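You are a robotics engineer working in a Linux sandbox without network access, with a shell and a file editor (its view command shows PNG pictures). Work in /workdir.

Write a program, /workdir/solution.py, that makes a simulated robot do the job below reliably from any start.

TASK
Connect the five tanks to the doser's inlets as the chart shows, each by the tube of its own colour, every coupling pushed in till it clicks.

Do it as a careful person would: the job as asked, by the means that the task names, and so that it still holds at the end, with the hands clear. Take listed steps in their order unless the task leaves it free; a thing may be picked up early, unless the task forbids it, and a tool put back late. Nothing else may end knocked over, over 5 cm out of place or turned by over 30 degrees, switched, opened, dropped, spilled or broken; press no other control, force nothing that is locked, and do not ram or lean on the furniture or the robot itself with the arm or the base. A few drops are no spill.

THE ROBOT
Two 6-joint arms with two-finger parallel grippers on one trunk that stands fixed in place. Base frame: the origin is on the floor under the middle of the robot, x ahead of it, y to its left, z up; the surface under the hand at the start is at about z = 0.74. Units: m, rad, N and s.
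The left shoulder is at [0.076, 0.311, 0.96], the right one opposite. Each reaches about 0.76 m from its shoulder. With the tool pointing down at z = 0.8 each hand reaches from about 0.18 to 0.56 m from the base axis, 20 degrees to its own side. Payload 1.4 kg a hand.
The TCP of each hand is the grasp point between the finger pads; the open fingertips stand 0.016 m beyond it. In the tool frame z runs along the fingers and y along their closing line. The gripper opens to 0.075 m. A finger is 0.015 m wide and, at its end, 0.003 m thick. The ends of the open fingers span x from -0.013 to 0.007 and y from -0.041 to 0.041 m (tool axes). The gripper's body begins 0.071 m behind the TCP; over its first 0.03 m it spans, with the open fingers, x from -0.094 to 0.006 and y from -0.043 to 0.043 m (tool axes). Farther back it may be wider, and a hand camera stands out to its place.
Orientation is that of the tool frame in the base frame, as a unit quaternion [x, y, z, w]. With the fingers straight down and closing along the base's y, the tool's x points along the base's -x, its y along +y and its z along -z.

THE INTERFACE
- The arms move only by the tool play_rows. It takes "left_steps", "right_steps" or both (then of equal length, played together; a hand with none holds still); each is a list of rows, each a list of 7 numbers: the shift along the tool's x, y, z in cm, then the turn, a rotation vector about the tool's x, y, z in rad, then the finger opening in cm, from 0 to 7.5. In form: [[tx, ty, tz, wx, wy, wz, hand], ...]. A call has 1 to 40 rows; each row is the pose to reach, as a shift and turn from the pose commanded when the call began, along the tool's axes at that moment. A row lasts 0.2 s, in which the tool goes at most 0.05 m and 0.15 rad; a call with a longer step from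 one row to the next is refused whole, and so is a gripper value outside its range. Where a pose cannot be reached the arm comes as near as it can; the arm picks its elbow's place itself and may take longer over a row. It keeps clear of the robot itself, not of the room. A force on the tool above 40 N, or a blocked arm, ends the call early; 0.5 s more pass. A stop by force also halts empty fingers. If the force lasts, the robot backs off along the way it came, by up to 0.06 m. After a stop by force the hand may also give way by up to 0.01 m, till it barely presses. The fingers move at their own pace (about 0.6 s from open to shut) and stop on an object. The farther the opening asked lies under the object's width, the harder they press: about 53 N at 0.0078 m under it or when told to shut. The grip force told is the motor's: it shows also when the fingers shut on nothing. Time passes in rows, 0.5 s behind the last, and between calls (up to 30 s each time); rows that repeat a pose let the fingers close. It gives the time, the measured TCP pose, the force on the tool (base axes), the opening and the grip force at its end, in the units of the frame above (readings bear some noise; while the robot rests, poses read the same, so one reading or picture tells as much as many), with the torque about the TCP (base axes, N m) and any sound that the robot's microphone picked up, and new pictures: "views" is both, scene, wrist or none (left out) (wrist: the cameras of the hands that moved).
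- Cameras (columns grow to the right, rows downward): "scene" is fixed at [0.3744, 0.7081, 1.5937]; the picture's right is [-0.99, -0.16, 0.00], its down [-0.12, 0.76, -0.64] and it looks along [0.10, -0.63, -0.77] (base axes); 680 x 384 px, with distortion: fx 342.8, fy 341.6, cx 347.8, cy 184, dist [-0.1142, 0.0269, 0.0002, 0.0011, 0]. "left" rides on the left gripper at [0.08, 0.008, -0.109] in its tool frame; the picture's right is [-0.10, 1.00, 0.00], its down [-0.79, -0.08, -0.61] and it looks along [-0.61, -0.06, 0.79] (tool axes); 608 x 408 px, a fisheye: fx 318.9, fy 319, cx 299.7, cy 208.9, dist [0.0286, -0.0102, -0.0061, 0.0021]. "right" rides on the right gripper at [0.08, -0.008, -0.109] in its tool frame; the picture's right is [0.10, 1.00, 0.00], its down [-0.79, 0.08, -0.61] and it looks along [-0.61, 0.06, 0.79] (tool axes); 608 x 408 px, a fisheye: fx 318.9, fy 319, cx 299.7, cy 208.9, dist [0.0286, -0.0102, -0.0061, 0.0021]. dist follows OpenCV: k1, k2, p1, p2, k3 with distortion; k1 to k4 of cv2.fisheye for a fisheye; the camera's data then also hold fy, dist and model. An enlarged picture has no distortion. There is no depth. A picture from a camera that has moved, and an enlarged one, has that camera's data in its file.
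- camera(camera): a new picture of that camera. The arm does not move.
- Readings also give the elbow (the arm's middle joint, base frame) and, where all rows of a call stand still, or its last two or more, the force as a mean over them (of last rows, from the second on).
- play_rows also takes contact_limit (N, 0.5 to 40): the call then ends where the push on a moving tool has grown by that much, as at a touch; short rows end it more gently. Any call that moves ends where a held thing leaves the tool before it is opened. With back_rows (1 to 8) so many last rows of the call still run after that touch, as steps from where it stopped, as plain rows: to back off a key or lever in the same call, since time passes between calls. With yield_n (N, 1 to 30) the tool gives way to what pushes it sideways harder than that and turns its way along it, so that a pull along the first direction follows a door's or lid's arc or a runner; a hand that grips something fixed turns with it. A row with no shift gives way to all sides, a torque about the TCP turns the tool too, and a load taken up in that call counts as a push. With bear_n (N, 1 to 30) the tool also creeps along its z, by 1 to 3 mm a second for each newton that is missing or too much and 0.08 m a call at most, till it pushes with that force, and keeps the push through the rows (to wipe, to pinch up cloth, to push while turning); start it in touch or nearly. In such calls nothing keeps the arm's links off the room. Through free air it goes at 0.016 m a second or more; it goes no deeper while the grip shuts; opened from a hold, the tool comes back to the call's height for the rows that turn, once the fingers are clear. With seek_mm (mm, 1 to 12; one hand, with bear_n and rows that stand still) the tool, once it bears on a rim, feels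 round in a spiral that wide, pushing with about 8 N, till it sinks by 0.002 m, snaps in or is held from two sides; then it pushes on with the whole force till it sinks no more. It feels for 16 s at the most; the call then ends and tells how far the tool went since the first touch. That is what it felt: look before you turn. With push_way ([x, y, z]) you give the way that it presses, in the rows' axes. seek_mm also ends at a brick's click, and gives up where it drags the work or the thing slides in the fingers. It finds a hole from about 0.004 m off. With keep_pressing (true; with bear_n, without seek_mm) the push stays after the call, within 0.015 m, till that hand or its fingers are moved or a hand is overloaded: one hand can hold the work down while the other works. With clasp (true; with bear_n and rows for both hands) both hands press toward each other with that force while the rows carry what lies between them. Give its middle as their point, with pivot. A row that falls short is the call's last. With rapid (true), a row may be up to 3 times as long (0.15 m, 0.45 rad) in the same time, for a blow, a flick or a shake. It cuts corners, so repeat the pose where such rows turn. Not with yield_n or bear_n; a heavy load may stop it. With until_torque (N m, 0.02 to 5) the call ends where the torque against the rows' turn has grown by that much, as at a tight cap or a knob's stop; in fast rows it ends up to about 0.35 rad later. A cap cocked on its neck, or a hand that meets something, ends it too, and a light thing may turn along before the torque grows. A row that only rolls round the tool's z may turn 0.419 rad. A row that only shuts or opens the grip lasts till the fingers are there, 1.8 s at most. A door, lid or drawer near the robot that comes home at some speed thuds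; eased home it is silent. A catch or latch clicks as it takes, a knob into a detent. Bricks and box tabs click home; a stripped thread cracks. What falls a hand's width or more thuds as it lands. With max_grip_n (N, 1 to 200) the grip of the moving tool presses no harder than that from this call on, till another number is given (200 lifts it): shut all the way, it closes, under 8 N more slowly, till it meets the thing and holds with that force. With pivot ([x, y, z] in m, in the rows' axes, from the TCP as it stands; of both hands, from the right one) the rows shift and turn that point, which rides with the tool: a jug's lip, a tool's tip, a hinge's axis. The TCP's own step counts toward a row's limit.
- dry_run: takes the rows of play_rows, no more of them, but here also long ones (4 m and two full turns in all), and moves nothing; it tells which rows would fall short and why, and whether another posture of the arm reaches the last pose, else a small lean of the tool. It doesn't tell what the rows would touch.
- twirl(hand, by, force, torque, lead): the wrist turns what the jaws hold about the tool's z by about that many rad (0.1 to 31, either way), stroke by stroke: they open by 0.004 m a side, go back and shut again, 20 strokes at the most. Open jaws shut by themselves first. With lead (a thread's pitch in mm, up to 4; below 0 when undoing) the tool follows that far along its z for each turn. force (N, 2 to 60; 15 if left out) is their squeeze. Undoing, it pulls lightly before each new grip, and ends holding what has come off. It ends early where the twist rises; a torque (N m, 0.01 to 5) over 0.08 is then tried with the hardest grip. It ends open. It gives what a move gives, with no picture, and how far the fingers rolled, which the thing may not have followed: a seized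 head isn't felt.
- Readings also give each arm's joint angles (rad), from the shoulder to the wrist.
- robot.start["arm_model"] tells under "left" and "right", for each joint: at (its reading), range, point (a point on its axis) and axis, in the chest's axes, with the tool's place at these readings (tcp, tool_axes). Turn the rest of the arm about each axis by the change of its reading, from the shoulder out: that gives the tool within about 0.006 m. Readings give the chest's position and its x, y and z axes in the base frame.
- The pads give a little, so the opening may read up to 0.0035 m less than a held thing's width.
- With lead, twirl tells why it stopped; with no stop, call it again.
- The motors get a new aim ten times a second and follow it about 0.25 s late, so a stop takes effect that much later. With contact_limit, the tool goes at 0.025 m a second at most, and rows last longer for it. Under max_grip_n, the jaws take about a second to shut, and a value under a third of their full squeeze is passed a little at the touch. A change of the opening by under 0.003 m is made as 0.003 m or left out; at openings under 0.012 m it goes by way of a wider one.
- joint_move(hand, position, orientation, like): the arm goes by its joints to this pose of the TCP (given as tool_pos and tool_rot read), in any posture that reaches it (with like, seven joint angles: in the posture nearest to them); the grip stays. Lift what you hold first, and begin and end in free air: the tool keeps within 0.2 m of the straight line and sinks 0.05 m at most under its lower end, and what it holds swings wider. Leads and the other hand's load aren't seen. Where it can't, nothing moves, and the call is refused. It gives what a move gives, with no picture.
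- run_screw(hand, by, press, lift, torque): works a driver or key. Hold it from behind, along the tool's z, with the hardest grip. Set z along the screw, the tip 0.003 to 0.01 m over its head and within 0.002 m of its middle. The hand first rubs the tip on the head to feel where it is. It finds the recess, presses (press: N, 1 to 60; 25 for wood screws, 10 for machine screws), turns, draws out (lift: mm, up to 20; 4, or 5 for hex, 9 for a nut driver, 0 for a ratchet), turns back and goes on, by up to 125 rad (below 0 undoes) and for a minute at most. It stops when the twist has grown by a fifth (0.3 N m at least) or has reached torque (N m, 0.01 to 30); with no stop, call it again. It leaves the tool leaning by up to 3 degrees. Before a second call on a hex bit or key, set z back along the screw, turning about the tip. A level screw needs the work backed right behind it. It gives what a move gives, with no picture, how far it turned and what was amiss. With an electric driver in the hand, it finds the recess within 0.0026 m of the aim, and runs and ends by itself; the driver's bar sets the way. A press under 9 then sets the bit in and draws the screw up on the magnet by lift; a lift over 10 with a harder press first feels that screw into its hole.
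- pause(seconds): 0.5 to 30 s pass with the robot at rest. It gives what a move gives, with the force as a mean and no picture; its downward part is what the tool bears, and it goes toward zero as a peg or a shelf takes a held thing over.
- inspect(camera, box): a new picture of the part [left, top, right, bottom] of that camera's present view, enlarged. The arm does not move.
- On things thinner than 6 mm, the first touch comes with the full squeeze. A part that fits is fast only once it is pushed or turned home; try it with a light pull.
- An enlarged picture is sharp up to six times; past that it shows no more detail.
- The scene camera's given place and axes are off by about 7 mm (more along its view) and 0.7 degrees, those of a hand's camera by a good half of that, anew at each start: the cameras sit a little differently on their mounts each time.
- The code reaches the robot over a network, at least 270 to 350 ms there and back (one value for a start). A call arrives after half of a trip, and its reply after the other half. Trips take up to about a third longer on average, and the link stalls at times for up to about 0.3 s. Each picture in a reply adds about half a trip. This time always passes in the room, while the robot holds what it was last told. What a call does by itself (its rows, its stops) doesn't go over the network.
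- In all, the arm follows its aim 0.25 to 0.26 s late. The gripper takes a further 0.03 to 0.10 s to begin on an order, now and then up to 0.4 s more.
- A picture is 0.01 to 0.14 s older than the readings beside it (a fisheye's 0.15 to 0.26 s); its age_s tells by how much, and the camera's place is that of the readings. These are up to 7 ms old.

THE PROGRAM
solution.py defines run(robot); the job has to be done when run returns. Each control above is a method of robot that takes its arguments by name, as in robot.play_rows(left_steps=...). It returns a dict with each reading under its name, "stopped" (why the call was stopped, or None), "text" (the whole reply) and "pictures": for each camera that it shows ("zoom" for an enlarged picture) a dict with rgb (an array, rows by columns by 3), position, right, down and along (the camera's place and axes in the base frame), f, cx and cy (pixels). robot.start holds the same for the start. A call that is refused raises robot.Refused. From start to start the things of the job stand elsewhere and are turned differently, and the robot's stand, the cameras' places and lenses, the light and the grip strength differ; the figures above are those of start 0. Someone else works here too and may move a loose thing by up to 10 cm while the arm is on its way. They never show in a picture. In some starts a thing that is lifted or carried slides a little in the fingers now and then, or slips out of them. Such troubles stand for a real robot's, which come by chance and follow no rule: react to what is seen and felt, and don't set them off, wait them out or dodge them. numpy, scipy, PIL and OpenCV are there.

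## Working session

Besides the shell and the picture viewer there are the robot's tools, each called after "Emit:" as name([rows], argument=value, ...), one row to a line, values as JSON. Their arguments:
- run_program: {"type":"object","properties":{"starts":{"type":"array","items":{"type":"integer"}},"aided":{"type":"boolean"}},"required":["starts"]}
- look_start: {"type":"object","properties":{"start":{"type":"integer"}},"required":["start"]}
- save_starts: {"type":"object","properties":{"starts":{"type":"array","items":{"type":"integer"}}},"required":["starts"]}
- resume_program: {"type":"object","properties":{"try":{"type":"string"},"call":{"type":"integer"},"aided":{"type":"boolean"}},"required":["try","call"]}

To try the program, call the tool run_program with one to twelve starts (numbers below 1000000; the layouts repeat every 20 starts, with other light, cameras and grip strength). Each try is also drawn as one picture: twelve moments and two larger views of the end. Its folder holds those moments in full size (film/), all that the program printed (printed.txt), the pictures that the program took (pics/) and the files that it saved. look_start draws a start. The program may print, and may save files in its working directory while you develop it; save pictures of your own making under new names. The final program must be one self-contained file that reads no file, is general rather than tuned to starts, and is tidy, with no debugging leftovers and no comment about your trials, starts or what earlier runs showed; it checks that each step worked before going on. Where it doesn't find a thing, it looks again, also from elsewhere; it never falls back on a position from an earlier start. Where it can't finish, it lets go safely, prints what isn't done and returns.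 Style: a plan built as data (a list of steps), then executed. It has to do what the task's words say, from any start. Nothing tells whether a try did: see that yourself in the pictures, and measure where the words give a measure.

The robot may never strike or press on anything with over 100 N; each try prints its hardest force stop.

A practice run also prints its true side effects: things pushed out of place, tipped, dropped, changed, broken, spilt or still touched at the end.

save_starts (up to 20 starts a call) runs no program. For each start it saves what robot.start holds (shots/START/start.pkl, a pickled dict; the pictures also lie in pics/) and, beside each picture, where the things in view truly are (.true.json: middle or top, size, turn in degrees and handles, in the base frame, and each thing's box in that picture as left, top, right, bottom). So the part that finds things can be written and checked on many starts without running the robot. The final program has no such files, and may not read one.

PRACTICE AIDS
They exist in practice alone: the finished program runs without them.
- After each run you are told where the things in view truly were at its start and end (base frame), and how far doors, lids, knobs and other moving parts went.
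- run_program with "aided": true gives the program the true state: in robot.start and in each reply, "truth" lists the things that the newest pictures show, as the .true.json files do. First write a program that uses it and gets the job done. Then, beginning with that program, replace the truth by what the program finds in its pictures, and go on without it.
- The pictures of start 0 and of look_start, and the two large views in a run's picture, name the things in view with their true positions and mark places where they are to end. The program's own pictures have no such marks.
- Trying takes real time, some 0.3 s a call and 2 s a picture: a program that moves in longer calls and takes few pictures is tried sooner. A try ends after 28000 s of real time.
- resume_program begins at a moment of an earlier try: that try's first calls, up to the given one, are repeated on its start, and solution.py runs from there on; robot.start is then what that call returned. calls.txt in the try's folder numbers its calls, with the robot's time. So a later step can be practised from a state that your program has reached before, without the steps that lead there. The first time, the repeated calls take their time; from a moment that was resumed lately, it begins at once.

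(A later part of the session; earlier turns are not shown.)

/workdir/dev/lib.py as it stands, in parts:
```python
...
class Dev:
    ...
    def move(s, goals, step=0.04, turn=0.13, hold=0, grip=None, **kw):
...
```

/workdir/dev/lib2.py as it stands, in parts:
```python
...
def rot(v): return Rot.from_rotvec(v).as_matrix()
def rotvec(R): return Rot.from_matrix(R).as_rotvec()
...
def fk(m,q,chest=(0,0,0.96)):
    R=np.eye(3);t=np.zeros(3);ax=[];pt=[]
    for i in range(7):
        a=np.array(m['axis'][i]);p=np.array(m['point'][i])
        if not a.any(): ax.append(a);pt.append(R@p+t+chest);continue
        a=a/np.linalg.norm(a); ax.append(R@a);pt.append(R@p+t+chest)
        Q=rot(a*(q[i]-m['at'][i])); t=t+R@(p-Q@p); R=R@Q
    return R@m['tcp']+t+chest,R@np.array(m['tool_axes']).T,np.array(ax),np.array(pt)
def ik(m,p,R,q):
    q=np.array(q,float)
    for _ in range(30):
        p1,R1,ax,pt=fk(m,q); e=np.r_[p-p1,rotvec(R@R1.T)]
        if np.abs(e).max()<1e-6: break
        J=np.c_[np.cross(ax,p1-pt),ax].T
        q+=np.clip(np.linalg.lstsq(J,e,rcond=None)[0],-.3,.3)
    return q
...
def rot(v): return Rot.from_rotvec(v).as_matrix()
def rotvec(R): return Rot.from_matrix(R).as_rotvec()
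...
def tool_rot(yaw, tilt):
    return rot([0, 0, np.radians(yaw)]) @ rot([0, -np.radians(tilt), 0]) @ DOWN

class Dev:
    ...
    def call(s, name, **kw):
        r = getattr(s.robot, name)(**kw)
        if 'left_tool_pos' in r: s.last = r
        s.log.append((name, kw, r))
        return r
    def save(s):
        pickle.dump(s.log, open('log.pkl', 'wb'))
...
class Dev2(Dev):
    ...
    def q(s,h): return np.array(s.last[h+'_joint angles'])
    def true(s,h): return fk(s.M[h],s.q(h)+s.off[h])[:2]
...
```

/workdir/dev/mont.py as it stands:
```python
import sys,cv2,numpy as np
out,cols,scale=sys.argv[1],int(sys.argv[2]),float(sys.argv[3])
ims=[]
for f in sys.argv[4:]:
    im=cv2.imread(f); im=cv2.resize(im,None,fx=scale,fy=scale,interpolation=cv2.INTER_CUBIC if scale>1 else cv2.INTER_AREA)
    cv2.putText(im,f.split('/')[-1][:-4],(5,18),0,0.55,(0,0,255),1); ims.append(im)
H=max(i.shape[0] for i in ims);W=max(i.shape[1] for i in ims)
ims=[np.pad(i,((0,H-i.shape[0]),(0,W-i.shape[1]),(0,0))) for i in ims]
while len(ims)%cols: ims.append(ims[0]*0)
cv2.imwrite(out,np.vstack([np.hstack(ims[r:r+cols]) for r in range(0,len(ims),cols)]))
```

```bash
cd /workdir; cat > dev/e9.py <<'E'
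KP=np.array([80,80,1e9,80,10,10,10.])
def run(robot):
    d = Dev2(robot); h='left'; d.grip[h]=0; M=d.M[h]; R=tool_rot(0,47)
    def cpl():
        t=[t for t in d.last['truth'] if t['name']=='purple coupling' and t['centre'][1]>0][0]; return np.array(t['centre']),t
    def rep(t):
        r=d.last; p,R=d.true(h); c,tt=cpl()
        print(t,r['clock'],'c',c*1000,tt['yaw'],tt['tilt'],'p',p*1000,'tilt',np.degrees(np.arccos(-R[2,2])).round(1),'F',r[h+'_contact_force'],r.get(h+'_mean force'),'lag',(ik(M,*d.cmd[h],d.q(h))-d.q(h))*1000,[l[:70] for l in r['text'].split('\n') if not l.startswith(('left_','right','chest','clock','left joints','stops so'))])
        if r['stopped']: d.cmd[h]=d.pose(h)
    d.call('play_rows',left_steps=[[0]*7],views='wrist'); rep('begin')
    L=pickle.load(open('/workdir/runs/009_start0/log.pkl','rb'))
    r=L[0][2]; p=np.array(r['left_tool_pos']);Rc=Rot.from_quat(r['left_tool_rot']).as_matrix()
    for n,kw,r in L[1:26]:
        if 'left_steps' not in kw: continue
        s=kw['left_steps'][-1]; p=p+Rc@s[:3]/100; Rc=Rc@rot(s[3:6])
        if r['stopped']: p=np.array(r['left_tool_pos']);Rc=Rot.from_quat(r['left_tool_rot']).as_matrix()
    d.cmd[h]=(p,Rc)
    q0=d.q(h); qc=ik(M,*d.cmd[h],q0); p,Rt,ax,pt=fk(M,q0+d.off[h]); tip=cpl()[0]+[0.025,0,0]
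    Jv=np.cross(ax,tip-pt).T; Jw=ax.T; J=np.r_[Jv,Jw]
    adv=np.linalg.lstsq(J,[1,0,0,0,0,0],rcond=None)[0]
    def pose(F,s,Fz=0): return fk(M,qc+adv*s+Jv.T@[F,0,-Fz]/KP)[:2]
    def play(poses,**kw):
        p0,R0=d.cmd[h]; d.cmd[h]=poses[-1]
        d.call('play_rows',left_steps=[[*map(float,R0.T@(p-p0)*100),*map(float,rotvec(R0.T@R)),0.] for p,R in poses],views='wrist',**kw)
    play([pose(F,s) for F,s in ((0.7,0.002),(1.5,0.005),(2.5,0.008),(3.5,0.012),(5,0.014),(7,0.014),(9,0.014),(9,0.014))]); rep('enter')
    play([pose(F,0.016) for F in (13,18,23,27,27,22,17,12,7,2,0)]); rep('thrust')
    play([pose(F,0.016) for F in (0,0)]); rep('rest')
    for top in (16,18,20,24,28):
        Fs=list(np.linspace(0,top,8)[1:])+[top]*8
        Rm=d.cmd[h][1]
        play([pose(F,0.016) for F in Fs]); rep(f'plain {top}')
        if d.last['stopped']: break
        play([pose(F,0.016) for F in Fs[6::-1]+[0]]); rep('rest')
    play([pose(0,0.016)]*2); rep('rest')
    Fs=list(np.linspace(0,26,7)[1:])+[26]*8
    play([pose(F,0.016) for F in Fs],bear_n=24,push_way=[float(v) for v in d.cmd[h][1].T@[1,0,0]]); rep('bear')
    d.save()
E
cat dev/lib2.py dev/e9.py > solution.py
```

```text
(no output)
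```

Emit:
resume_program(try="009_start0", call=25, aided=true)

```text
start 0: the program ran to its end; ended at 67 s after 9 calls; force stops 2, the hardest at 41 N; side effects: blue feed a on the floor; purple feed a is still touched; picture: runs/011_start0/film.png
truly, at the start (base frame, m): green tube middle [0.478, -0.095, 0.743]; green coupling middle [0.483, 0.198, 0.747], turned -1.0 degrees; green coupling middle [0.471, -0.388, 0.747], turned -1.0 degrees; yellow tube middle [0.446, 0.011, 0.744]; yellow coupling middle [0.467, 0.302, 0.747], turned -2.0 degrees; yellow coupling middle [0.407, -0.279, 0.747], turned -6.0 degrees; blue tube middle [0.382, -0.088, 0.743]; blue coupling middle [0.33, 0.195, 0.747], turned 24.0 degrees; blue coupling middle [0.388, -0.38, 0.747], turned 3.0 degrees; red tube middle [0.438, -0.001, 0.743]; red coupling middle [0.409, 0.287, 0.747], turned -1.0 degrees; red coupling middle [0.454, -0.287, 0.747], turned -10.0 degrees; purple tube middle [0.382, 0.16, 0.744]; purple coupling middle [0.421, 0.45, 0.747], turned -7.0 degrees; purple coupling middle [0.348, -0.13, 0.747], turned -4.0 degrees
truly, at the end (base frame, m): green tube middle [0.478, -0.095, 0.743]; green coupling middle [0.483, 0.198, 0.747], turned -1.0 degrees; green coupling middle [0.471, -0.388, 0.747], turned -1.0 degrees; yellow tube middle [0.446, 0.011, 0.744]; yellow coupling middle [0.467, 0.302, 0.747], turned -2.0 degrees; blue tube middle [0.23, -0.383, 0.009]; red tube middle [0.438, -0.001, 0.743]; red coupling middle [0.409, 0.287, 0.747], turned -1.0 degrees; purple tube middle [0.294, 0.101, 0.648]; purple coupling middle [0.494, 0.111, 0.791], turned -90.0 degrees
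begin 45.8 c [479. 111. 790.] -90.0 91 p [473.  113.1 799.7] tilt 47.0 F [-0.8, -0.7, -0.1] [-0.94, 0.33, -0.32] lag [-0.2 -0.9 -0.  -0.1  1.7  1.2  1.1] []
enter 48.5 c [488. 111. 790.] -91.0 90 p [484.8 114.1 800.6] tilt 47.0 F [-10.8, -0.4, -2.1] None lag [ -27.6   -5.5   -0.   -53.4 -163.9   42.3   -3. ] []
thrust 50.6 c [494. 111. 790.] -91.0 91 p [488.5 113.7 800.1] tilt 46.9 F [0.2, -0.7, -0.7] None lag [  2.    8.6   0.  -14.7   8.7  10.9  -4.6] ['heard: snap', 'stopped in row 6 (left hand): the force on the tool passed its limit a']
rest 52.0 c [494. 111. 790.] -91.0 91 p [489.  113.9 799.9] tilt 47.0 F [-4.7, 0.7, 0.8] None lag [  2.    6.6   0.  -12.7   8.7   8.9  -2.6] []
plain 16 56.0 c [494. 111. 790.] -91.0 91 p [492.  113.7 801.8] tilt 47.6 F [-16.6, 0.3, 0.1] [-15.67, 0.02, -0.67] lag [ -34.8  -23.8   -0.   -77.4 -274.1   95.4   -9. ] []
rest 58.6 c [494. 111. 790.] -91.0 91 p [488.7 113.2 800.1] tilt 47.1 F [-1.4, -0.7, 0.2] None lag [ -2.    6.6   0.  -12.7   8.7   1.9  -4.6] []
plain 18 63.1 c [494. 111. 790.] -90.0 90 p [488.8 114.  800.5] tilt 46.8 F [-1.3, -1.3, 0.0] [-14.98, -1.51, -2.84] lag [ -40.5  -24.4    0.   -88.  -324.3  113.1   -4.7] ['stopped in row 15 (left hand): the arm was blocked; the commanded pose']
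rest 64.5 c [494. 111. 790.] -90.0 90 p [488.5 113.1 799.8] tilt 46.8 F [-2.3, 0.4, 2.5] None lag [ -0.    6.6   0.  -10.7   3.7   7.9  -6.6] []
bear 67.0 c [494. 111. 791.] -90.0 88 p [489.  113.2 802.1] tilt 44.7 F [1.6, 0.1, -3.6] [-36.99, 2.33, 5.36] lag [ -56.4  -42.1    0.   -78.3 -548.2  171.9   -3.4] ['stopped in row 8 (left hand): the force on the tool passed its limit a']
```

```bash
cd /workdir; cat tmp/t4.py; cat dev/e2.py; python3 - <<'E'
import pickle,numpy as np
for s in range(20):
    r=pickle.load(open(f'shots/{s}/start.pkl','rb'))
    print(s,r['left_tool_pos'],r['right_tool_pos'],np.round(r['chest position'],3),np.round(np.array(r['left_joint angles']),1))
E
```

```text
import sys; sys.path.insert(0,'dev')
from off import *
import itertools
np.set_printoptions(precision=1,suppress=True,linewidth=200)
D=pickle.load(open('tmp/D.pkl','rb'))
def rows(cam,U):
    if len(U)<5: return []
    d=cam.ray(U); out=[]
    for i,j in itertools.permutations(range(len(U)),2):
        if d[i,1]-d[j,1]<0.2: continue
        n=np.cross(d[i],d[j]); n/=np.linalg.norm(n)
        on=np.nonzero(np.abs(d@n)<0.004)[0]
        if len(on)<5: continue
        for m in on:
            ab=np.linalg.lstsq(np.c_[d[i],d[j]],d[m],rcond=None)[0]
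            if ab.min()<0.1: continue
            A,B=d[i]*ab[0],d[j]*ab[1]; s=0.2/np.linalg.norm(A-B); P=(A+(B-A)*np.arange(5)[:,None]/4)*s
            u=cam.proj(P+cam.p); dist=np.linalg.norm(u[:,None]-U[None],axis=2); idx=dist.argmin(1)
            W=P+cam.p
            if dist.min(1).max()<1.0 and abs(W[2,2]-0.785)<0.04 and abs(W[0,2]-W[4,2])<.04 and W[2,0]>0.4 and abs(W[0,0]-W[4,0])<0.05: out.append((W,U[idx]))
    return out
def truecam(M,q,cam,p,Rt,x,extra=None):
    dq=np.insert(x[:6],2,0)
    if extra is not None: dq=dq+extra
    p1,R1,_,_=fk(M,q+dq); p0,R0,_,_=fk(M,q)
    mp=Rt.T@(cam.p-p); mR=Rt.T@cam.R
    R=R1@R0.T@Rt
    return p1-p0+p+R@(mp+x[6:9]), R@rot(x[9:12])@mR
if __name__=='__main__':
  for run in ('004_start0','004_start5','004_start13'):
    obs=[]
    for hi,h in enumerate(('left','right')):
        d=D[run,h]
        for i,v in enumerate(d['V']):
            v['R']=rows(v['cam'],v['H']); v['S2']=[]
            for c,P,u in v['S']:
                t=min((t for t in d['TS'] if t[0]==c),key=lambda t:np.linalg.norm(t[1]-P))
                if np.linalg.norm(t[1]-P)<0.05: v['S2'].append((t[1]-0.002*t[2],u))
            if i<32: obs.append((hi,d['M'],v))
    def sock(x,k):
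        g=x[24+5*k:29+5*k]; return np.array([g[0],g[1],g[3]])+np.outer(2-np.arange(5),[-np.sin(g[2]),np.cos(g[2]),0])*g[4]
    def f(x,show=False):
        out=[]
        for hi,M,v in obs:
            p,R=truecam(M,v['q'],v['cam'],v['p'],v['Rt'],x[12*hi:12*hi+12]); X=[s[0] for s in v['S2']];U=[s[1] for s in v['S2']]
            for W,u in v['R']: X+=list(sock(x,int(W[2,1]<0.12)));U+=list(u)
            v['X']=X;v['U']=U
            if X: out.append((v['cam'].proj_c((np.array(X)-p)@R)-U).ravel())
        pr=np.tile([.05]*6+[.004]*3+[.007]*3,2)
        return np.r_[np.concatenate(out),x[:24]/pr]
    x0=np.r_[np.zeros(24),.5,.25,0,.785,.05,.5,-.1,0,.785,.05]
    s=least_squares(f,x0,loss='soft_l1',x_scale=0.01); x=s.x; f(x)
    print(run,len(s.fun),'res',np.percentile(np.abs(s.fun),[50,90]).round(2).tolist())
    for hi in range(2): print('  dq',np.degrees(x[12*hi:12*hi+6]),'mount',x[12*hi+6:12*hi+9]*1000,np.degrees(x[12*hi+9:12*hi+12]))
    print('  ',x[24:].reshape(2,5)*[1000,1000,57.3,1000,1000])
    D[run]=x
  pickle.dump(D,open('tmp/D2.pkl','wb'))
def run(robot):
    d = Dev(robot)
    rng = np.random.default_rng(1)
    d.move({'left': ([0.33, 0.28, 1.0], tool_rot(0, 0)), 'right': ([0.33, -0.15, 1.0], tool_rot(0, 0))}, views='wrist', hold=2)
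    def P(yaw, tilt, x, y, z):
        return {'left': ([x, 0.08 + y, z], tool_rot(yaw, tilt)), 'right': ([x, 0.04 - y, z], tool_rot(-yaw, tilt))}
    seq = []
    for k in range(8): seq.append(P(rng.uniform(-15, 15), rng.uniform(0, 25), rng.uniform(.28, .40), rng.uniform(.12, .3), rng.uniform(.9, 1.02)))
    for k in range(8): seq.append(P(rng.uniform(-10, 10), rng.uniform(28, 42), rng.uniform(.36, .45), rng.uniform(.1, .27), rng.uniform(.80, .86)))
    for k in range(4): seq.append(P(rng.uniform(20, 50), rng.uniform(10, 35), rng.uniform(.33, .40), rng.uniform(.15, .3), rng.uniform(.86, .95)))
    for k in range(8): seq.append(P(rng.uniform(65, 92), rng.uniform(5, 35), rng.uniform(.33, .43), rng.uniform(.24, .34), rng.uniform(.86, .95)))
    for g in seq:
        d.move(g, views='wrist', hold=2)
    d.move(P(0, 35, .43, .17, .82), views='wrist', hold=2)
    for ax in range(3):
        for s in [2, 2, 2, 2, -2, -2, -2, -2, -2, -2, 2, 2]:
            g = {h: (d.cmd[h][0] + np.eye(3)[ax] * s / 1000, d.cmd[h][1]) for h in d.cmd}
            d.move(g, views='wrist', hold=2)
    for h in d.cmd:
        d.call('inspect', camera=h, box=[190, 60, 420, 290])
    d.save()
0 [0.255, 0.4713, 1.0269] [0.3925, -0.3, 0.8852] [-0.    0.    0.96] [-0.6  0.1  0.   1.5  1.5  1.6 -0.6]
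1 [0.3192, 0.3923, 1.0299] [0.3991, -0.3039, 0.8845] [0.   0.   0.96] [-0.3  0.2  0.   1.4  1.5  1.6 -0.3]
2 [0.312, 0.2467, 1.03] [0.3966, -0.2981, 0.8849] [-0.   -0.    0.96] [0.2 0.1 0.  1.5 1.5 1.6 0.2]
3 [0.2953, 0.1557, 1.0303] [0.3991, -0.3037, 0.885] [ 0.   -0.    0.96] [0.5 0.2 0.  1.4 1.5 1.6 0.5]
4 [0.286, 0.1756, 1.0299] [0.3975, -0.3019, 0.8845] [ 0.   -0.    0.96] [0.4 0.1 0.  1.5 1.5 1.6 0.4]
5 [0.2986, 0.2581, 1.03] [0.3991, -0.3022, 0.8845] [-0.   -0.    0.96] [0.2 0.1 0.  1.5 1.5 1.6 0.2]
6 [0.2261, 0.4933, 1.0298] [0.4015, -0.3001, 0.8851] [-0.   -0.    0.96] [-0.7  0.1  0.   1.6  1.5  1.6 -0.7]
7 [0.2563, 0.0921, 1.0303] [0.2561, -0.0915, 1.03] [0.   0.   0.96] [0.7 0.2 0.  1.4 1.5 1.6 0.7]
8 [0.3069, 0.3004, 1.0283] [0.2456, -0.1167, 1.0305] [-0.    0.    0.96] [ 0.   0.1  0.   1.5  1.5  1.6 -0. ]
9 [0.2836, 0.275, 1.0295] [0.3989, -0.3031, 0.8847] [-0.    0.    0.96] [ 0.1 -0.   0.   1.6  1.5  1.6  0.1]
10 [0.2977, 0.2581, 1.0298] [0.3992, -0.3012, 0.8843] [-0.    0.    0.96] [0.1 0.1 0.  1.6 1.5 1.6 0.1]
11 [0.2692, 0.2879, 1.0289] [0.4014, -0.3016, 0.8846] [-0.    0.    0.96] [ 0.  -0.1  0.   1.7  1.5  1.6  0. ]
12 [0.3068, 0.3006, 1.0303] [0.2899, -0.1579, 1.0302] [0.   0.   0.96] [ 0.   0.1  0.   1.5  1.5  1.6 -0. ]
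13 [0.2567, 0.0996, 1.0304] [0.2594, -0.0836, 1.0299] [0.   0.   0.96] [0.7 0.2 0.  1.4 1.5 1.6 0.7]
14 [0.2557, 0.0973, 1.0298] [0.3917, -0.3001, 0.8852] [ 0.   -0.    0.96] [0.7 0.2 0.  1.4 1.5 1.6 0.7]
15 [0.1896, 0.5269, 1.032] [0.3989, -0.3043, 0.8849] [-0.   -0.    0.96] [-0.9  0.1  0.   1.6  1.5  1.6 -0.9]
16 [0.2978, 0.2633, 1.0298] [0.3977, -0.3007, 0.8847] [-0.   -0.    0.96] [0.1 0.1 0.  1.6 1.5 1.6 0.1]
17 [0.3096, 0.2443, 1.0302] [0.3988, -0.3004, 0.8844] [-0.    0.    0.96] [0.2 0.1 0.  1.5 1.5 1.6 0.2]
18 [0.3022, 0.2571, 1.0295] [0.3943, -0.3038, 0.8847] [ 0.   -0.    0.96] [0.2 0.1 0.  1.5 1.5 1.6 0.2]
19 [0.2967, 0.2599, 1.0298] [0.399, -0.2998, 0.8846] [ 0.   -0.    0.96] [0.1 0.1 0.  1.6 1.5 1.6 0.1]
```

```bash
cd /workdir; cat > dev/e10.py <<'E'
def run(robot):
    d = Dev(robot)
    V=[((0.30,0.50,1.0,0,0),(0.30,-0.35,1.0,0,0)),((0.30,0.25,1.0,0,0),(0.30,-0.10,1.0,0,0)),((0.34,0.25,0.93,0,30),(0.34,-0.10,0.93,0,30)),
       ((0.36,0.32,0.84,0,47),(0.36,-0.12,0.84,0,47)),((0.36,0.12,0.86,-10,42),(0.36,-0.25,0.86,10,42)),((0.35,0.40,0.93,80,10),(0.35,-0.25,0.93,-80,10)),
       ((0.35,0.33,0.93,0,10),(0.35,-0.18,0.93,0,10)),((0.35,0.25,0.93,-75,10),(0.35,-0.12,0.93,75,10)),((0.40,0.25,1.02,0,60),(0.40,-0.10,1.02,0,60))]
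    for i,v in enumerate(V):
        d.move({h:(np.array(w[:3]),tool_rot(*w[3:])) for h,w in zip(('left','right'),v)},views='wrist',hold=2)
        if i==0:
            for h in d.cmd: d.call('inspect',camera=h,box=[190,90,410,230])
            d.move(dict(d.cmd),grip=1.5,hold=5,views='wrist')
            for h in d.cmd: d.call('inspect',camera=h,box=[250,120,350,220])
        if i==3:
            for h in d.cmd: d.call('inspect',camera=h,box=[140,20,460,180])
    d.save()
E
cat dev/lib.py dev/e10.py > solution.py
```

```text
(no output)
```

Emit:
run_program(starts=[0,1,2,3,4,5,6,7,8,9], aided=true)

```text
start 0: the program ran to its end; ended at 34 s after 16 calls; force stops 0; side effects: none; picture: runs/012_start0/film.png
truly, at the start (base frame, m): green tube middle [0.478, -0.095, 0.743]; green coupling middle [0.483, 0.198, 0.747], turned -1.0 degrees; green coupling middle [0.471, -0.388, 0.747], turned -1.0 degrees; yellow tube middle [0.446, 0.011, 0.744]; yellow coupling middle [0.467, 0.302, 0.747], turned -2.0 degrees; yellow coupling middle [0.407, -0.279, 0.747], turned -6.0 degrees; blue tube middle [0.382, -0.088, 0.743]; blue coupling middle [0.33, 0.195, 0.747], turned 24.0 degrees; blue coupling middle [0.388, -0.38, 0.747], turned 3.0 degrees; red tube middle [0.438, -0.001, 0.743]; red coupling middle [0.409, 0.287, 0.747], turned -1.0 degrees; red coupling middle [0.454, -0.287, 0.747], turned -10.0 degrees; purple tube middle [0.382, 0.16, 0.744]; purple coupling middle [0.421, 0.45, 0.747], turned -7.0 degrees; purple coupling middle [0.348, -0.13, 0.747], turned -4.0 degrees
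truly, at the end (base frame, m): green tube middle [0.478, -0.095, 0.743]; green coupling middle [0.483, 0.198, 0.747], turned -1.0 degrees; green coupling middle [0.471, -0.388, 0.747], turned -1.0 degrees; yellow tube middle [0.446, 0.011, 0.744]; yellow coupling middle [0.467, 0.302, 0.747], turned -2.0 degrees; yellow coupling middle [0.407, -0.279, 0.747], turned -6.0 degrees; blue tube middle [0.382, -0.088, 0.743]; blue coupling middle [0.33, 0.195, 0.747], turned 24.0 degrees; red tube middle [0.438, -0.001, 0.743]; red coupling middle [0.409, 0.287, 0.747], turned -1.0 degrees; red coupling middle [0.454, -0.287, 0.747], turned -10.0 degrees; purple tube middle [0.382, 0.16, 0.744]; purple coupling middle [0.421, 0.45, 0.747], turned -7.0 degrees; purple coupling middle [0.348, -0.13, 0.747], turned -4.0 degrees

start 1: the program ran to its end; ended at 36 s after 16 calls; force stops 0; side effects: none; picture: runs/012_start1/film.png
truly, at the start (base frame, m): green tube middle [0.412, 0.091, 0.75]; green coupling middle [0.446, 0.379, 0.747], turned -174.0 degrees; green coupling middle [0.337, -0.192, 0.747], turned 162.0 degrees; yellow tube middle [0.387, 0.153, 0.744]; yellow coupling middle [0.38, 0.441, 0.752], turned -11.0 degrees; yellow coupling middle [0.406, -0.138, 0.747], turned 0.0 degrees; blue tube middle [0.275, 0.147, 0.743]; blue coupling middle [0.276, 0.441, 0.747], turned 0.0 degrees; blue coupling middle [0.274, -0.146, 0.747], turned 0.0 degrees; red tube middle [0.409, 0.236, 0.744]; red coupling middle [0.431, 0.528, 0.748], turned -10.0 degrees; red coupling middle [0.418, -0.057, 0.747], turned 5.0 degrees; purple tube middle [0.388, 0.318, 0.744]; purple coupling middle [0.373, 0.61, 0.748], turned 1.0 degrees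; purple coupling middle [0.436, 0.032, 0.748], turned 20.0 degrees; filter column middle [0.338, -0.629, 0.782], turned -180.0 degrees
truly, at the end (base frame, m): green tube middle [0.412, 0.091, 0.75]; green coupling middle [0.446, 0.379, 0.747], turned -174.0 degrees; green coupling middle [0.337, -0.192, 0.747], turned 162.0 degrees; yellow tube middle [0.387, 0.153, 0.744]; yellow coupling middle [0.38, 0.441, 0.752], turned -11.0 degrees; yellow coupling middle [0.406, -0.138, 0.747], turned 0.0 degrees; blue tube middle [0.275, 0.147, 0.743]; blue coupling middle [0.276, 0.441, 0.747], turned 0.0 degrees; red tube middle [0.409, 0.236, 0.744]; red coupling middle [0.431, 0.528, 0.748], turned -10.0 degrees; red coupling middle [0.418, -0.057, 0.747], turned 5.0 degrees; purple tube middle [0.388, 0.318, 0.744]; purple coupling middle [0.373, 0.61, 0.748], turned 1.0 degrees; purple coupling middle [0.436, 0.032, 0.748], turned 20.0 degrees

start 2: the program ran to its end; ended at 34 s after 16 calls; force stops 0; side effects: none; picture: runs/012_start2/film.png
truly, at the start (base frame, m): green tube middle [0.341, 0.034, 0.744]; green coupling middle [0.291, 0.318, 0.748], turned 25.0 degrees; green coupling middle [0.349, -0.259, 0.748], turned 2.0 degrees; yellow tube middle [0.393, 0.085, 0.743]; yellow coupling middle [0.398, 0.378, 0.747], turned -1.0 degrees; yellow coupling middle [0.389, -0.208, 0.747], turned -1.0 degrees; blue tube middle [0.271, 0.031, 0.743]; blue coupling middle [0.262, 0.325, 0.747], turned 2.0 degrees; blue coupling middle [0.279, -0.261, 0.747], turned 2.0 degrees; red tube middle [0.43, 0.126, 0.743]; red coupling middle [0.433, 0.419, 0.747], turned -1.0 degrees; red coupling middle [0.427, -0.167, 0.747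], turned -1.0 degrees; purple tube middle [0.323, 0.272, 0.743]; purple coupling middle [0.339, 0.564, 0.747], turned -3.0 degrees; purple coupling middle [0.311, -0.02, 0.747], turned -3.0 degrees; filter column middle [0.338, -0.679, 0.782], turned -180.0 degrees
truly, at the end (base frame, m): green tube middle [0.341, 0.034, 0.744]; green coupling middle [0.291, 0.318, 0.748], turned 25.0 degrees; green coupling middle [0.349, -0.259, 0.748], turned 2.0 degrees; yellow tube middle [0.393, 0.085, 0.743]; yellow coupling middle [0.398, 0.378, 0.747], turned -1.0 degrees; yellow coupling middle [0.389, -0.208, 0.747], turned -1.0 degrees; blue tube middle [0.271, 0.031, 0.743]; blue coupling middle [0.262, 0.325, 0.747], turned 2.0 degrees; blue coupling middle [0.279, -0.261, 0.747], turned 2.0 degrees; red tube middle [0.43, 0.126, 0.743]; red coupling middle [0.433, 0.419, 0.747], turned -1.0 degrees; red coupling middle [0.427, -0.167, 0.747], turned -1.0 degrees; purple tube middle [0.323, 0.272, 0.743]; purple coupling middle [0.339, 0.564, 0.747], turned -3.0 degrees; purple coupling middle [0.311, -0.02, 0.747], turned -3.0 degrees

start 3: the program ran to its end; ended at 35 s after 16 calls; force stops 0; side effects: none; picture: runs/012_start3/film.png
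truly, at the start (base frame, m): green tube middle [0.411, -0.051, 0.744]; green coupling middle [0.373, 0.239, 0.747], turned 3.0 degrees; green coupling middle [0.434, -0.34, 0.747], turned -4.0 degrees; yellow tube middle [0.488, 0.04, 0.746]; yellow coupling middle [0.477, 0.332, 0.748], turned 6.0 degrees; yellow coupling middle [0.482, -0.253, 0.748], turned -2.0 degrees; blue tube middle [0.32, 0.04, 0.743]; blue coupling middle [0.318, 0.333, 0.747], turned 0.0 degrees; blue coupling middle [0.322, -0.253, 0.747], turned 0.0 degrees; red tube middle [0.491, 0.164, 0.745]; red coupling middle [0.502, 0.456, 0.748], turned -3.0 degrees; red coupling middle [0.47, -0.127, 0.748], turned -8.0 degrees; purple tube middle [0.424, 0.038, 0.743]; purple coupling middle [0.446, 0.328, 0.747], turned 1.0 degrees; purple coupling middle [0.38, -0.25, 0.747], turned -7.0 degrees
truly, at the end (base frame, m): green tube middle [0.411, -0.051, 0.744]; green coupling middle [0.373, 0.239, 0.747], turned 3.0 degrees; green coupling middle [0.434, -0.34, 0.747], turned -4.0 degrees; yellow tube middle [0.488, 0.04, 0.746]; yellow coupling middle [0.477, 0.332, 0.748], turned 6.0 degrees; yellow coupling middle [0.482, -0.253, 0.748], turned -2.0 degrees; blue tube middle [0.32, 0.04, 0.743]; blue coupling middle [0.318, 0.333, 0.747], turned 0.0 degrees; blue coupling middle [0.322, -0.253, 0.747], turned 0.0 degrees; red tube middle [0.491, 0.164, 0.745]; red coupling middle [0.502, 0.456, 0.748], turned -3.0 degrees; red coupling middle [0.47, -0.127, 0.748], turned -8.0 degrees; purple tube middle [0.424, 0.038, 0.743]; purple coupling middle [0.446, 0.328, 0.747], turned 1.0 degrees; purple coupling middle [0.38, -0.25, 0.747], turned -7.0 degrees

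start 4: the program ran to its end; ended at 37 s after 16 calls; force stops 0; side effects: none; picture: runs/012_start4/film.png
truly, at the start (base frame, m): green tube middle [0.428, -0.006, 0.745]; green coupling middle [0.379, 0.283, 0.748], turned 13.0 degrees; green coupling middle [0.45, -0.298, 0.747], turned 0.0 degrees; yellow tube middle [0.459, 0.142, 0.743]; yellow coupling middle [0.46, 0.431, 0.747], turned -12.0 degrees; yellow coupling middle [0.465, -0.15, 0.747], turned -4.0 degrees; blue tube middle [0.45, 0.014, 0.744]; blue coupling middle [0.496, 0.302, 0.747], turned -3.0 degrees; blue coupling middle [0.397, -0.273, 0.747], turned -9.0 degrees; red tube middle [0.395, 0.105, 0.743]; red coupling middle [0.394, 0.398, 0.747], turned 3.0 degrees; red coupling middle [0.402, -0.188, 0.747], turned 1.0 degrees; purple tube middle [0.355, 0.09, 0.743]; purple coupling middle [0.361, 0.383, 0.747], turned -1.0 degrees; purple coupling middle [0.35, -0.203, 0.747], turned -1.0 degrees; filter column middle [0.388, -0.729, 0.782], turned -180.0 degrees
truly, at the end (base frame, m): green tube middle [0.428, -0.006, 0.745]; green coupling middle [0.379, 0.283, 0.748], turned 13.0 degrees; green coupling middle [0.45, -0.298, 0.747], turned 0.0 degrees; yellow tube middle [0.459, 0.142, 0.743]; yellow coupling middle [0.46, 0.431, 0.747], turned -12.0 degrees; yellow coupling middle [0.465, -0.15, 0.747], turned -4.0 degrees; blue tube middle [0.45, 0.014, 0.744]; blue coupling middle [0.496, 0.302, 0.747], turned -3.0 degrees; blue coupling middle [0.397, -0.273, 0.747], turned -9.0 degrees; red tube middle [0.395, 0.105, 0.743]; red coupling middle [0.394, 0.398, 0.747], turned 3.0 degrees; red coupling middle [0.402, -0.188, 0.747], turned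 1.0 degrees; purple tube middle [0.355, 0.09, 0.743]; purple coupling middle [0.361, 0.383, 0.747], turned -1.0 degrees; purple coupling middle [0.35, -0.203, 0.747], turned -1.0 degrees

start 5: the program ran to its end; ended at 34 s after 16 calls; force stops 0; side effects: none; picture: runs/012_start5/film.png
truly, at the start (base frame, m): green tube middle [0.351, 0.08, 0.743]; green coupling middle [0.337, 0.373, 0.747], turned 0.0 degrees; green coupling middle [0.366, -0.213, 0.747], turned 3.0 degrees; yellow tube middle [0.41, 0.154, 0.743]; yellow coupling middle [0.402, 0.447, 0.747], turned 2.0 degrees; yellow coupling middle [0.418, -0.139, 0.747], turned 2.0 degrees; blue tube middle [0.274, 0.134, 0.743]; blue coupling middle [0.278, 0.427, 0.747], turned -1.0 degrees; blue coupling middle [0.268, -0.159, 0.747], turned -1.0 degrees; red tube middle [0.365, 0.186, 0.743]; red coupling middle [0.348, 0.479, 0.747], turned 3.0 degrees; red coupling middle [0.378, -0.107, 0.747], turned 3.0 degrees; purple tube middle [0.316, 0.164, 0.743]; purple coupling middle [0.314, 0.457, 0.747], turned 0.0 degrees; purple coupling middle [0.318, -0.129, 0.747], turned 0.0 degrees; filter column middle [0.338, -0.679, 0.782], turned -180.0 degrees
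truly, at the end (base frame, m): green tube middle [0.351, 0.08, 0.743]; green coupling middle [0.337, 0.373, 0.747], turned 0.0 degrees; green coupling middle [0.366, -0.213, 0.747], turned 3.0 degrees; yellow tube middle [0.41, 0.154, 0.743]; yellow coupling middle [0.402, 0.447, 0.747], turned 2.0 degrees; yellow coupling middle [0.418, -0.139, 0.747], turned 2.0 degrees; blue tube middle [0.274, 0.134, 0.743]; blue coupling middle [0.278, 0.427, 0.747], turned -1.0 degrees; red tube middle [0.365, 0.186, 0.743]; red coupling middle [0.348, 0.479, 0.747], turned 3.0 degrees; red coupling middle [0.378, -0.107, 0.747], turned 3.0 degrees; purple tube middle [0.316, 0.164, 0.743]; purple coupling middle [0.314, 0.457, 0.747], turned 0.0 degrees; purple coupling middle [0.318, -0.129, 0.747], turned 0.0 degrees

start 6: the program ran to its end; ended at 34 s after 16 calls; force stops 0; side effects: none; picture: runs/012_start6/film.png
truly, at the start (base frame, m): green tube middle [0.402, -0.026, 0.743]; green coupling middle [0.446, 0.262, 0.748], turned -11.0 degrees; green coupling middle [0.383, -0.318, 0.747], turned -4.0 degrees; yellow tube middle [0.432, 0.151, 0.743]; yellow coupling middle [0.426, 0.442, 0.747], turned -1.0 degrees; yellow coupling middle [0.418, -0.14, 0.747], turned -3.0 degrees; blue tube middle [0.268, 0.133, 0.743]; blue coupling middle [0.273, 0.426, 0.747], turned -1.0 degrees; blue coupling middle [0.263, -0.16, 0.747], turned -1.0 degrees; red tube middle [0.397, 0.021, 0.745]; red coupling middle [0.376, 0.308, 0.747], turned -8.0 degrees; red coupling middle [0.463, -0.263, 0.747], turned 10.0 degrees; purple tube middle [0.313, 0.12, 0.743]; purple coupling middle [0.316, 0.413, 0.747], turned 0.0 degrees; purple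 coupling middle [0.312, -0.173, 0.747], turned 0.0 degrees; filter column middle [0.338, -0.729, 0.782], turned -180.0 degrees
truly, at the end (base frame, m): green tube middle [0.402, -0.026, 0.743]; green coupling middle [0.446, 0.262, 0.748], turned -11.0 degrees; green coupling middle [0.383, -0.318, 0.747], turned -4.0 degrees; yellow tube middle [0.432, 0.151, 0.743]; yellow coupling middle [0.426, 0.442, 0.747], turned -1.0 degrees; yellow coupling middle [0.418, -0.14, 0.747], turned -3.0 degrees; blue tube middle [0.268, 0.133, 0.743]; blue coupling middle [0.273, 0.426, 0.747], turned -1.0 degrees; red tube middle [0.397, 0.021, 0.745]; red coupling middle [0.376, 0.308, 0.747], turned -8.0 degrees; red coupling middle [0.463, -0.263, 0.747], turned 10.0 degrees; purple tube middle [0.313, 0.12, 0.743]; purple coupling middle [0.316, 0.413, 0.747], turned 0.0 degrees; purple coupling middle [0.312, -0.173, 0.747], turned 0.0 degrees

start 7: the program ran to its end; ended at 35 s after 16 calls; force stops 0; side effects: none; picture: runs/012_start7/film.png
truly, at the start (base frame, m): green tube middle [0.375, -0.032, 0.744]; green coupling middle [0.425, 0.256, 0.747], turned -13.0 degrees; green coupling middle [0.339, -0.323, 0.747], turned -8.0 degrees; yellow tube middle [0.436, 0.035, 0.743]; yellow coupling middle [0.446, 0.328, 0.747], turned -2.0 degrees; yellow coupling middle [0.429, -0.257, 0.747], turned -1.0 degrees; blue tube middle [0.266, 0.025, 0.743]; blue coupling middle [0.259, 0.318, 0.747], turned 1.0 degrees; blue coupling middle [0.272, -0.268, 0.747], turned 1.0 degrees; red tube middle [0.4, 0.169, 0.744]; red coupling middle [0.46, 0.456, 0.747], turned -11.0 degrees; red coupling middle [0.337, -0.117, 0.747],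 turned -17.0 degrees; purple tube middle [0.322, 0.07, 0.743]; purple coupling middle [0.34, 0.363, 0.747], turned -3.0 degrees; purple coupling middle [0.306, -0.222, 0.747], turned -3.0 degrees
truly, at the end (base frame, m): green tube middle [0.375, -0.032, 0.744]; green coupling middle [0.425, 0.256, 0.747], turned -13.0 degrees; yellow tube middle [0.436, 0.035, 0.743]; yellow coupling middle [0.446, 0.328, 0.747], turned -2.0 degrees; yellow coupling middle [0.429, -0.257, 0.747], turned -1.0 degrees; blue tube middle [0.266, 0.025, 0.743]; blue coupling middle [0.259, 0.318, 0.747], turned 1.0 degrees; red tube middle [0.4, 0.169, 0.744]; red coupling middle [0.46, 0.456, 0.747], turned -11.0 degrees; red coupling middle [0.337, -0.117, 0.747], turned -17.0 degrees; purple tube middle [0.322, 0.07, 0.743]; purple coupling middle [0.34, 0.363, 0.747], turned -3.0 degrees; purple coupling middle [0.306, -0.222, 0.747], turned -3.0 degrees

start 8: the program ran to its end; ended at 36 s after 16 calls; force stops 0; side effects: none; picture: runs/012_start8/film.png
truly, at the start (base frame, m): green tube middle [0.345, -0.043, 0.744]; green coupling middle [0.339, 0.25, 0.747], turned 1.0 degrees; green coupling middle [0.361, -0.336, 0.748], turned 7.0 degrees; yellow tube middle [0.376, -0.146, 0.743]; yellow coupling middle [0.439, 0.14, 0.747], turned -12.0 degrees; yellow coupling middle [0.314, -0.433, 0.747], turned -12.0 degrees; blue tube middle [0.291, -0.054, 0.743]; blue coupling middle [0.274, 0.238, 0.747], turned 3.0 degrees; blue coupling middle [0.309, -0.347, 0.747], turned 3.0 degrees; red tube middle [0.368, 0.035, 0.744]; red coupling middle [0.372, 0.328, 0.747], turned -1.0 degrees; red coupling middle [0.367, -0.258, 0.748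], turned 1.0 degrees; purple tube middle [0.319, 0.097, 0.744]; purple coupling middle [0.304, 0.388, 0.748], turned 0.0 degrees; purple coupling middle [0.401, -0.176, 0.748], turned 34.0 degrees
truly, at the end (base frame, m): green tube middle [0.345, -0.043, 0.744]; green coupling middle [0.339, 0.25, 0.747], turned 1.0 degrees; green coupling middle [0.361, -0.336, 0.748], turned 7.0 degrees; yellow tube middle [0.376, -0.146, 0.743]; yellow coupling middle [0.439, 0.14, 0.747], turned -12.0 degrees; yellow coupling middle [0.314, -0.433, 0.747], turned -12.0 degrees; blue tube middle [0.291, -0.054, 0.743]; blue coupling middle [0.309, -0.347, 0.747], turned 3.0 degrees; red tube middle [0.368, 0.035, 0.744]; red coupling middle [0.372, 0.328, 0.747], turned -1.0 degrees; red coupling middle [0.367, -0.258, 0.748], turned 1.0 degrees; purple tube middle [0.319, 0.097, 0.744]; purple coupling middle [0.304, 0.388, 0.748], turned 0.0 degrees; purple coupling middle [0.401, -0.176, 0.748], turned 34.0 degrees

start 9: the program ran to its end; ended at 36 s after 16 calls; force stops 0; side effects: none; picture: runs/012_start9/film.png
truly, at the start (base frame, m): green tube middle [0.392, 0.04, 0.746]; green coupling middle [0.29, 0.314, 0.747], turned 23.0 degrees; green coupling middle [0.457, -0.244, 0.747], turned 6.0 degrees; yellow tube middle [0.38, 0.054, 0.744]; yellow coupling middle [0.415, 0.343, 0.747], turned 4.0 degrees; yellow coupling middle [0.342, -0.235, 0.747], turned -4.0 degrees; blue tube middle [0.265, 0.11, 0.743]; blue coupling middle [0.259, 0.403, 0.747], turned 1.0 degrees; blue coupling middle [0.271, -0.183, 0.747], turned 1.0 degrees; red tube middle [0.397, 0.252, 0.743]; red coupling middle [0.373, 0.541, 0.747],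 turned -2.0 degrees; red coupling middle [0.443, -0.037, 0.747], turned 8.0 degrees; purple tube middle [0.344, 0.167, 0.744]; purple coupling middle [0.336, 0.459, 0.747], turned 2.0 degrees; purple coupling middle [0.41, -0.109, 0.748], turned 34.0 degrees; filter column middle [0.338, -0.679, 0.782], turned -180.0 degrees
truly, at the end (base frame, m): green tube middle [0.392, 0.04, 0.746]; green coupling middle [0.29, 0.314, 0.747], turned 23.0 degrees; green coupling middle [0.457, -0.244, 0.747], turned 6.0 degrees; yellow tube middle [0.38, 0.054, 0.744]; yellow coupling middle [0.415, 0.343, 0.747], turned 4.0 degrees; yellow coupling middle [0.342, -0.235, 0.747], turned -4.0 degrees; blue tube middle [0.265, 0.11, 0.743]; blue coupling middle [0.259, 0.403, 0.747], turned 1.0 degrees; blue coupling middle [0.271, -0.183, 0.747], turned 1.0 degrees; red tube middle [0.397, 0.252, 0.743]; red coupling middle [0.373, 0.541, 0.747], turned -2.0 degrees; red coupling middle [0.443, -0.037, 0.747], turned 8.0 degrees; purple tube middle [0.344, 0.167, 0.744]; purple coupling middle [0.336, 0.459, 0.747], turned 2.0 degrees; purple coupling middle [0.41, -0.109, 0.748], turned 34.0 degrees
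```

```bash
cd /workdir; ls runs/012_start1/pics/*.png | xargs -n1 basename | tr '\n' ' '; P=runs/012_start1/pics; python3 dev/mont.py tmp/m.jpg 4 0.6 $(ls $P/*_left.png $P/*_right.png | grep -v 000_ | sort) 
```

```text
000_left.png 000_right.png 000_scene.png 001_left.png 001_right.png 002_zoom.png 003_zoom.png 004_left.png 004_right.png 006_zoom.png 007_zoom.png 008_left.png 008_right.png 009_left.png 009_right.png 011_left.png 011_right.png 012_zoom.png 013_zoom.png 014_left.png 014_right.png 016_left.png 016_right.png 017_left.png 017_right.png 019_left.png 019_right.png 020_left.png 020_right.png 
```

View /workdir/tmp/m.jpg

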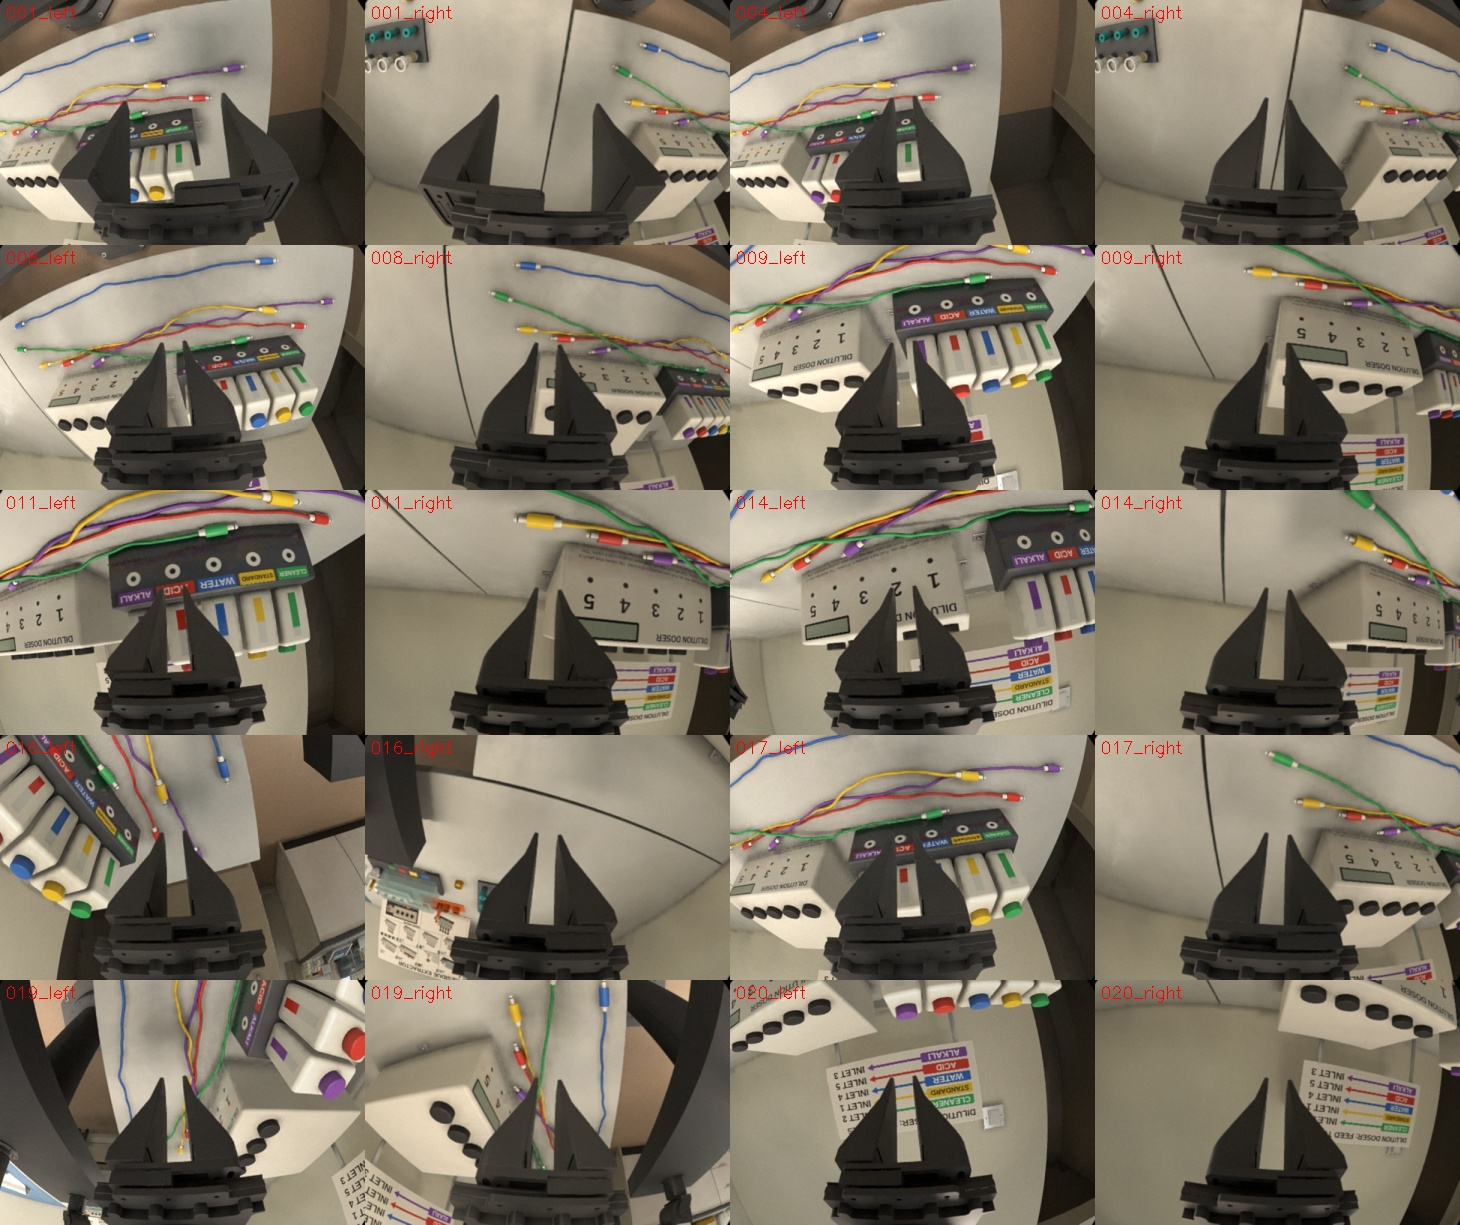

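```bash
cd /workdir; P=runs/012_start1/pics; python3 dev/mont.py tmp/m.jpg 3 0.75 $P/00{2,6,7}_zoom.png runs/012_start4/pics/006_zoom.png $P/01{2,3}_zoom.png; cat $P/006_zoom.json; cat $P/004_left.json; python3 -c "
import pickle
L=pickle.load(open('runs/012_start1/log.pkl','rb'))
print([(i,n,list(r['pictures'])) for i,(n,k,r) in enumerate(L)]); print(list(L[2][2])); print({k:(v if k!='rgb' else v.shape) for k,v in L[5][2]['pictures']['zoom'].items()})"
```

```text
{"position": [0.2157, 0.5063, 1.1087], "right": [0.0985, 0.9951, 0.0031], "down": [0.7924, -0.0802, 0.6047], "along": [0.6021, -0.0571, -0.7964], "f": 1879.7, "cx": 302.1, "cy": 541.4, "age_s": 0.235}{"position": [0.2157, 0.5063, 1.1087], "right": [0.0985, 0.9951, 0.003], "down": [0.7924, -0.0803, 0.6047], "along": [0.602, -0.0571, -0.7964], "f": 318.9, "cx": 299.7, "cy": 208.9, "fy": 319.0, "dist": [0.0286, -0.0102, -0.0061, 0.0021], "model": "fisheye", "age_s": 0.239}[(0, 'start', ['scene', 'right', 'left']), (1, 'play_rows', ['right', 'left']), (2, 'inspect', ['zoom']), (3, 'inspect', ['zoom']), (4, 'play_rows', ['right', 'left']), (5, 'inspect', ['zoom']), (6, 'inspect', ['zoom']), (7, 'play_rows', ['right', 'left']), (8, 'play_rows', ['right', 'left']), (9, 'play_rows', ['right', 'left']), (10, 'inspect', ['zoom']), (11, 'inspect', ['zoom']), (12, 'play_rows', ['right', 'left']), (13, 'play_rows', ['right', 'left']), (14, 'play_rows', ['right', 'left']), (15, 'play_rows', ['right', 'left']), (16, 'play_rows', ['right', 'left'])]
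['stopped', 'text', '2.54 times; it has an f, cx and cy of its own', 'truth', 'pictures']
{'position': array([0.2157, 0.5063, 1.1087]), 'right': array([0.0985, 0.9951, 0.0031]), 'down': array([ 0.7924, -0.0802,  0.6047]), 'along': array([ 0.6021, -0.0571, -0.7964]), 'f': 1879.7, 'cx': 302.1, 'cy': 541.4, 'age_s': 0.235, 'rgb': (608, 608, 3)}
```

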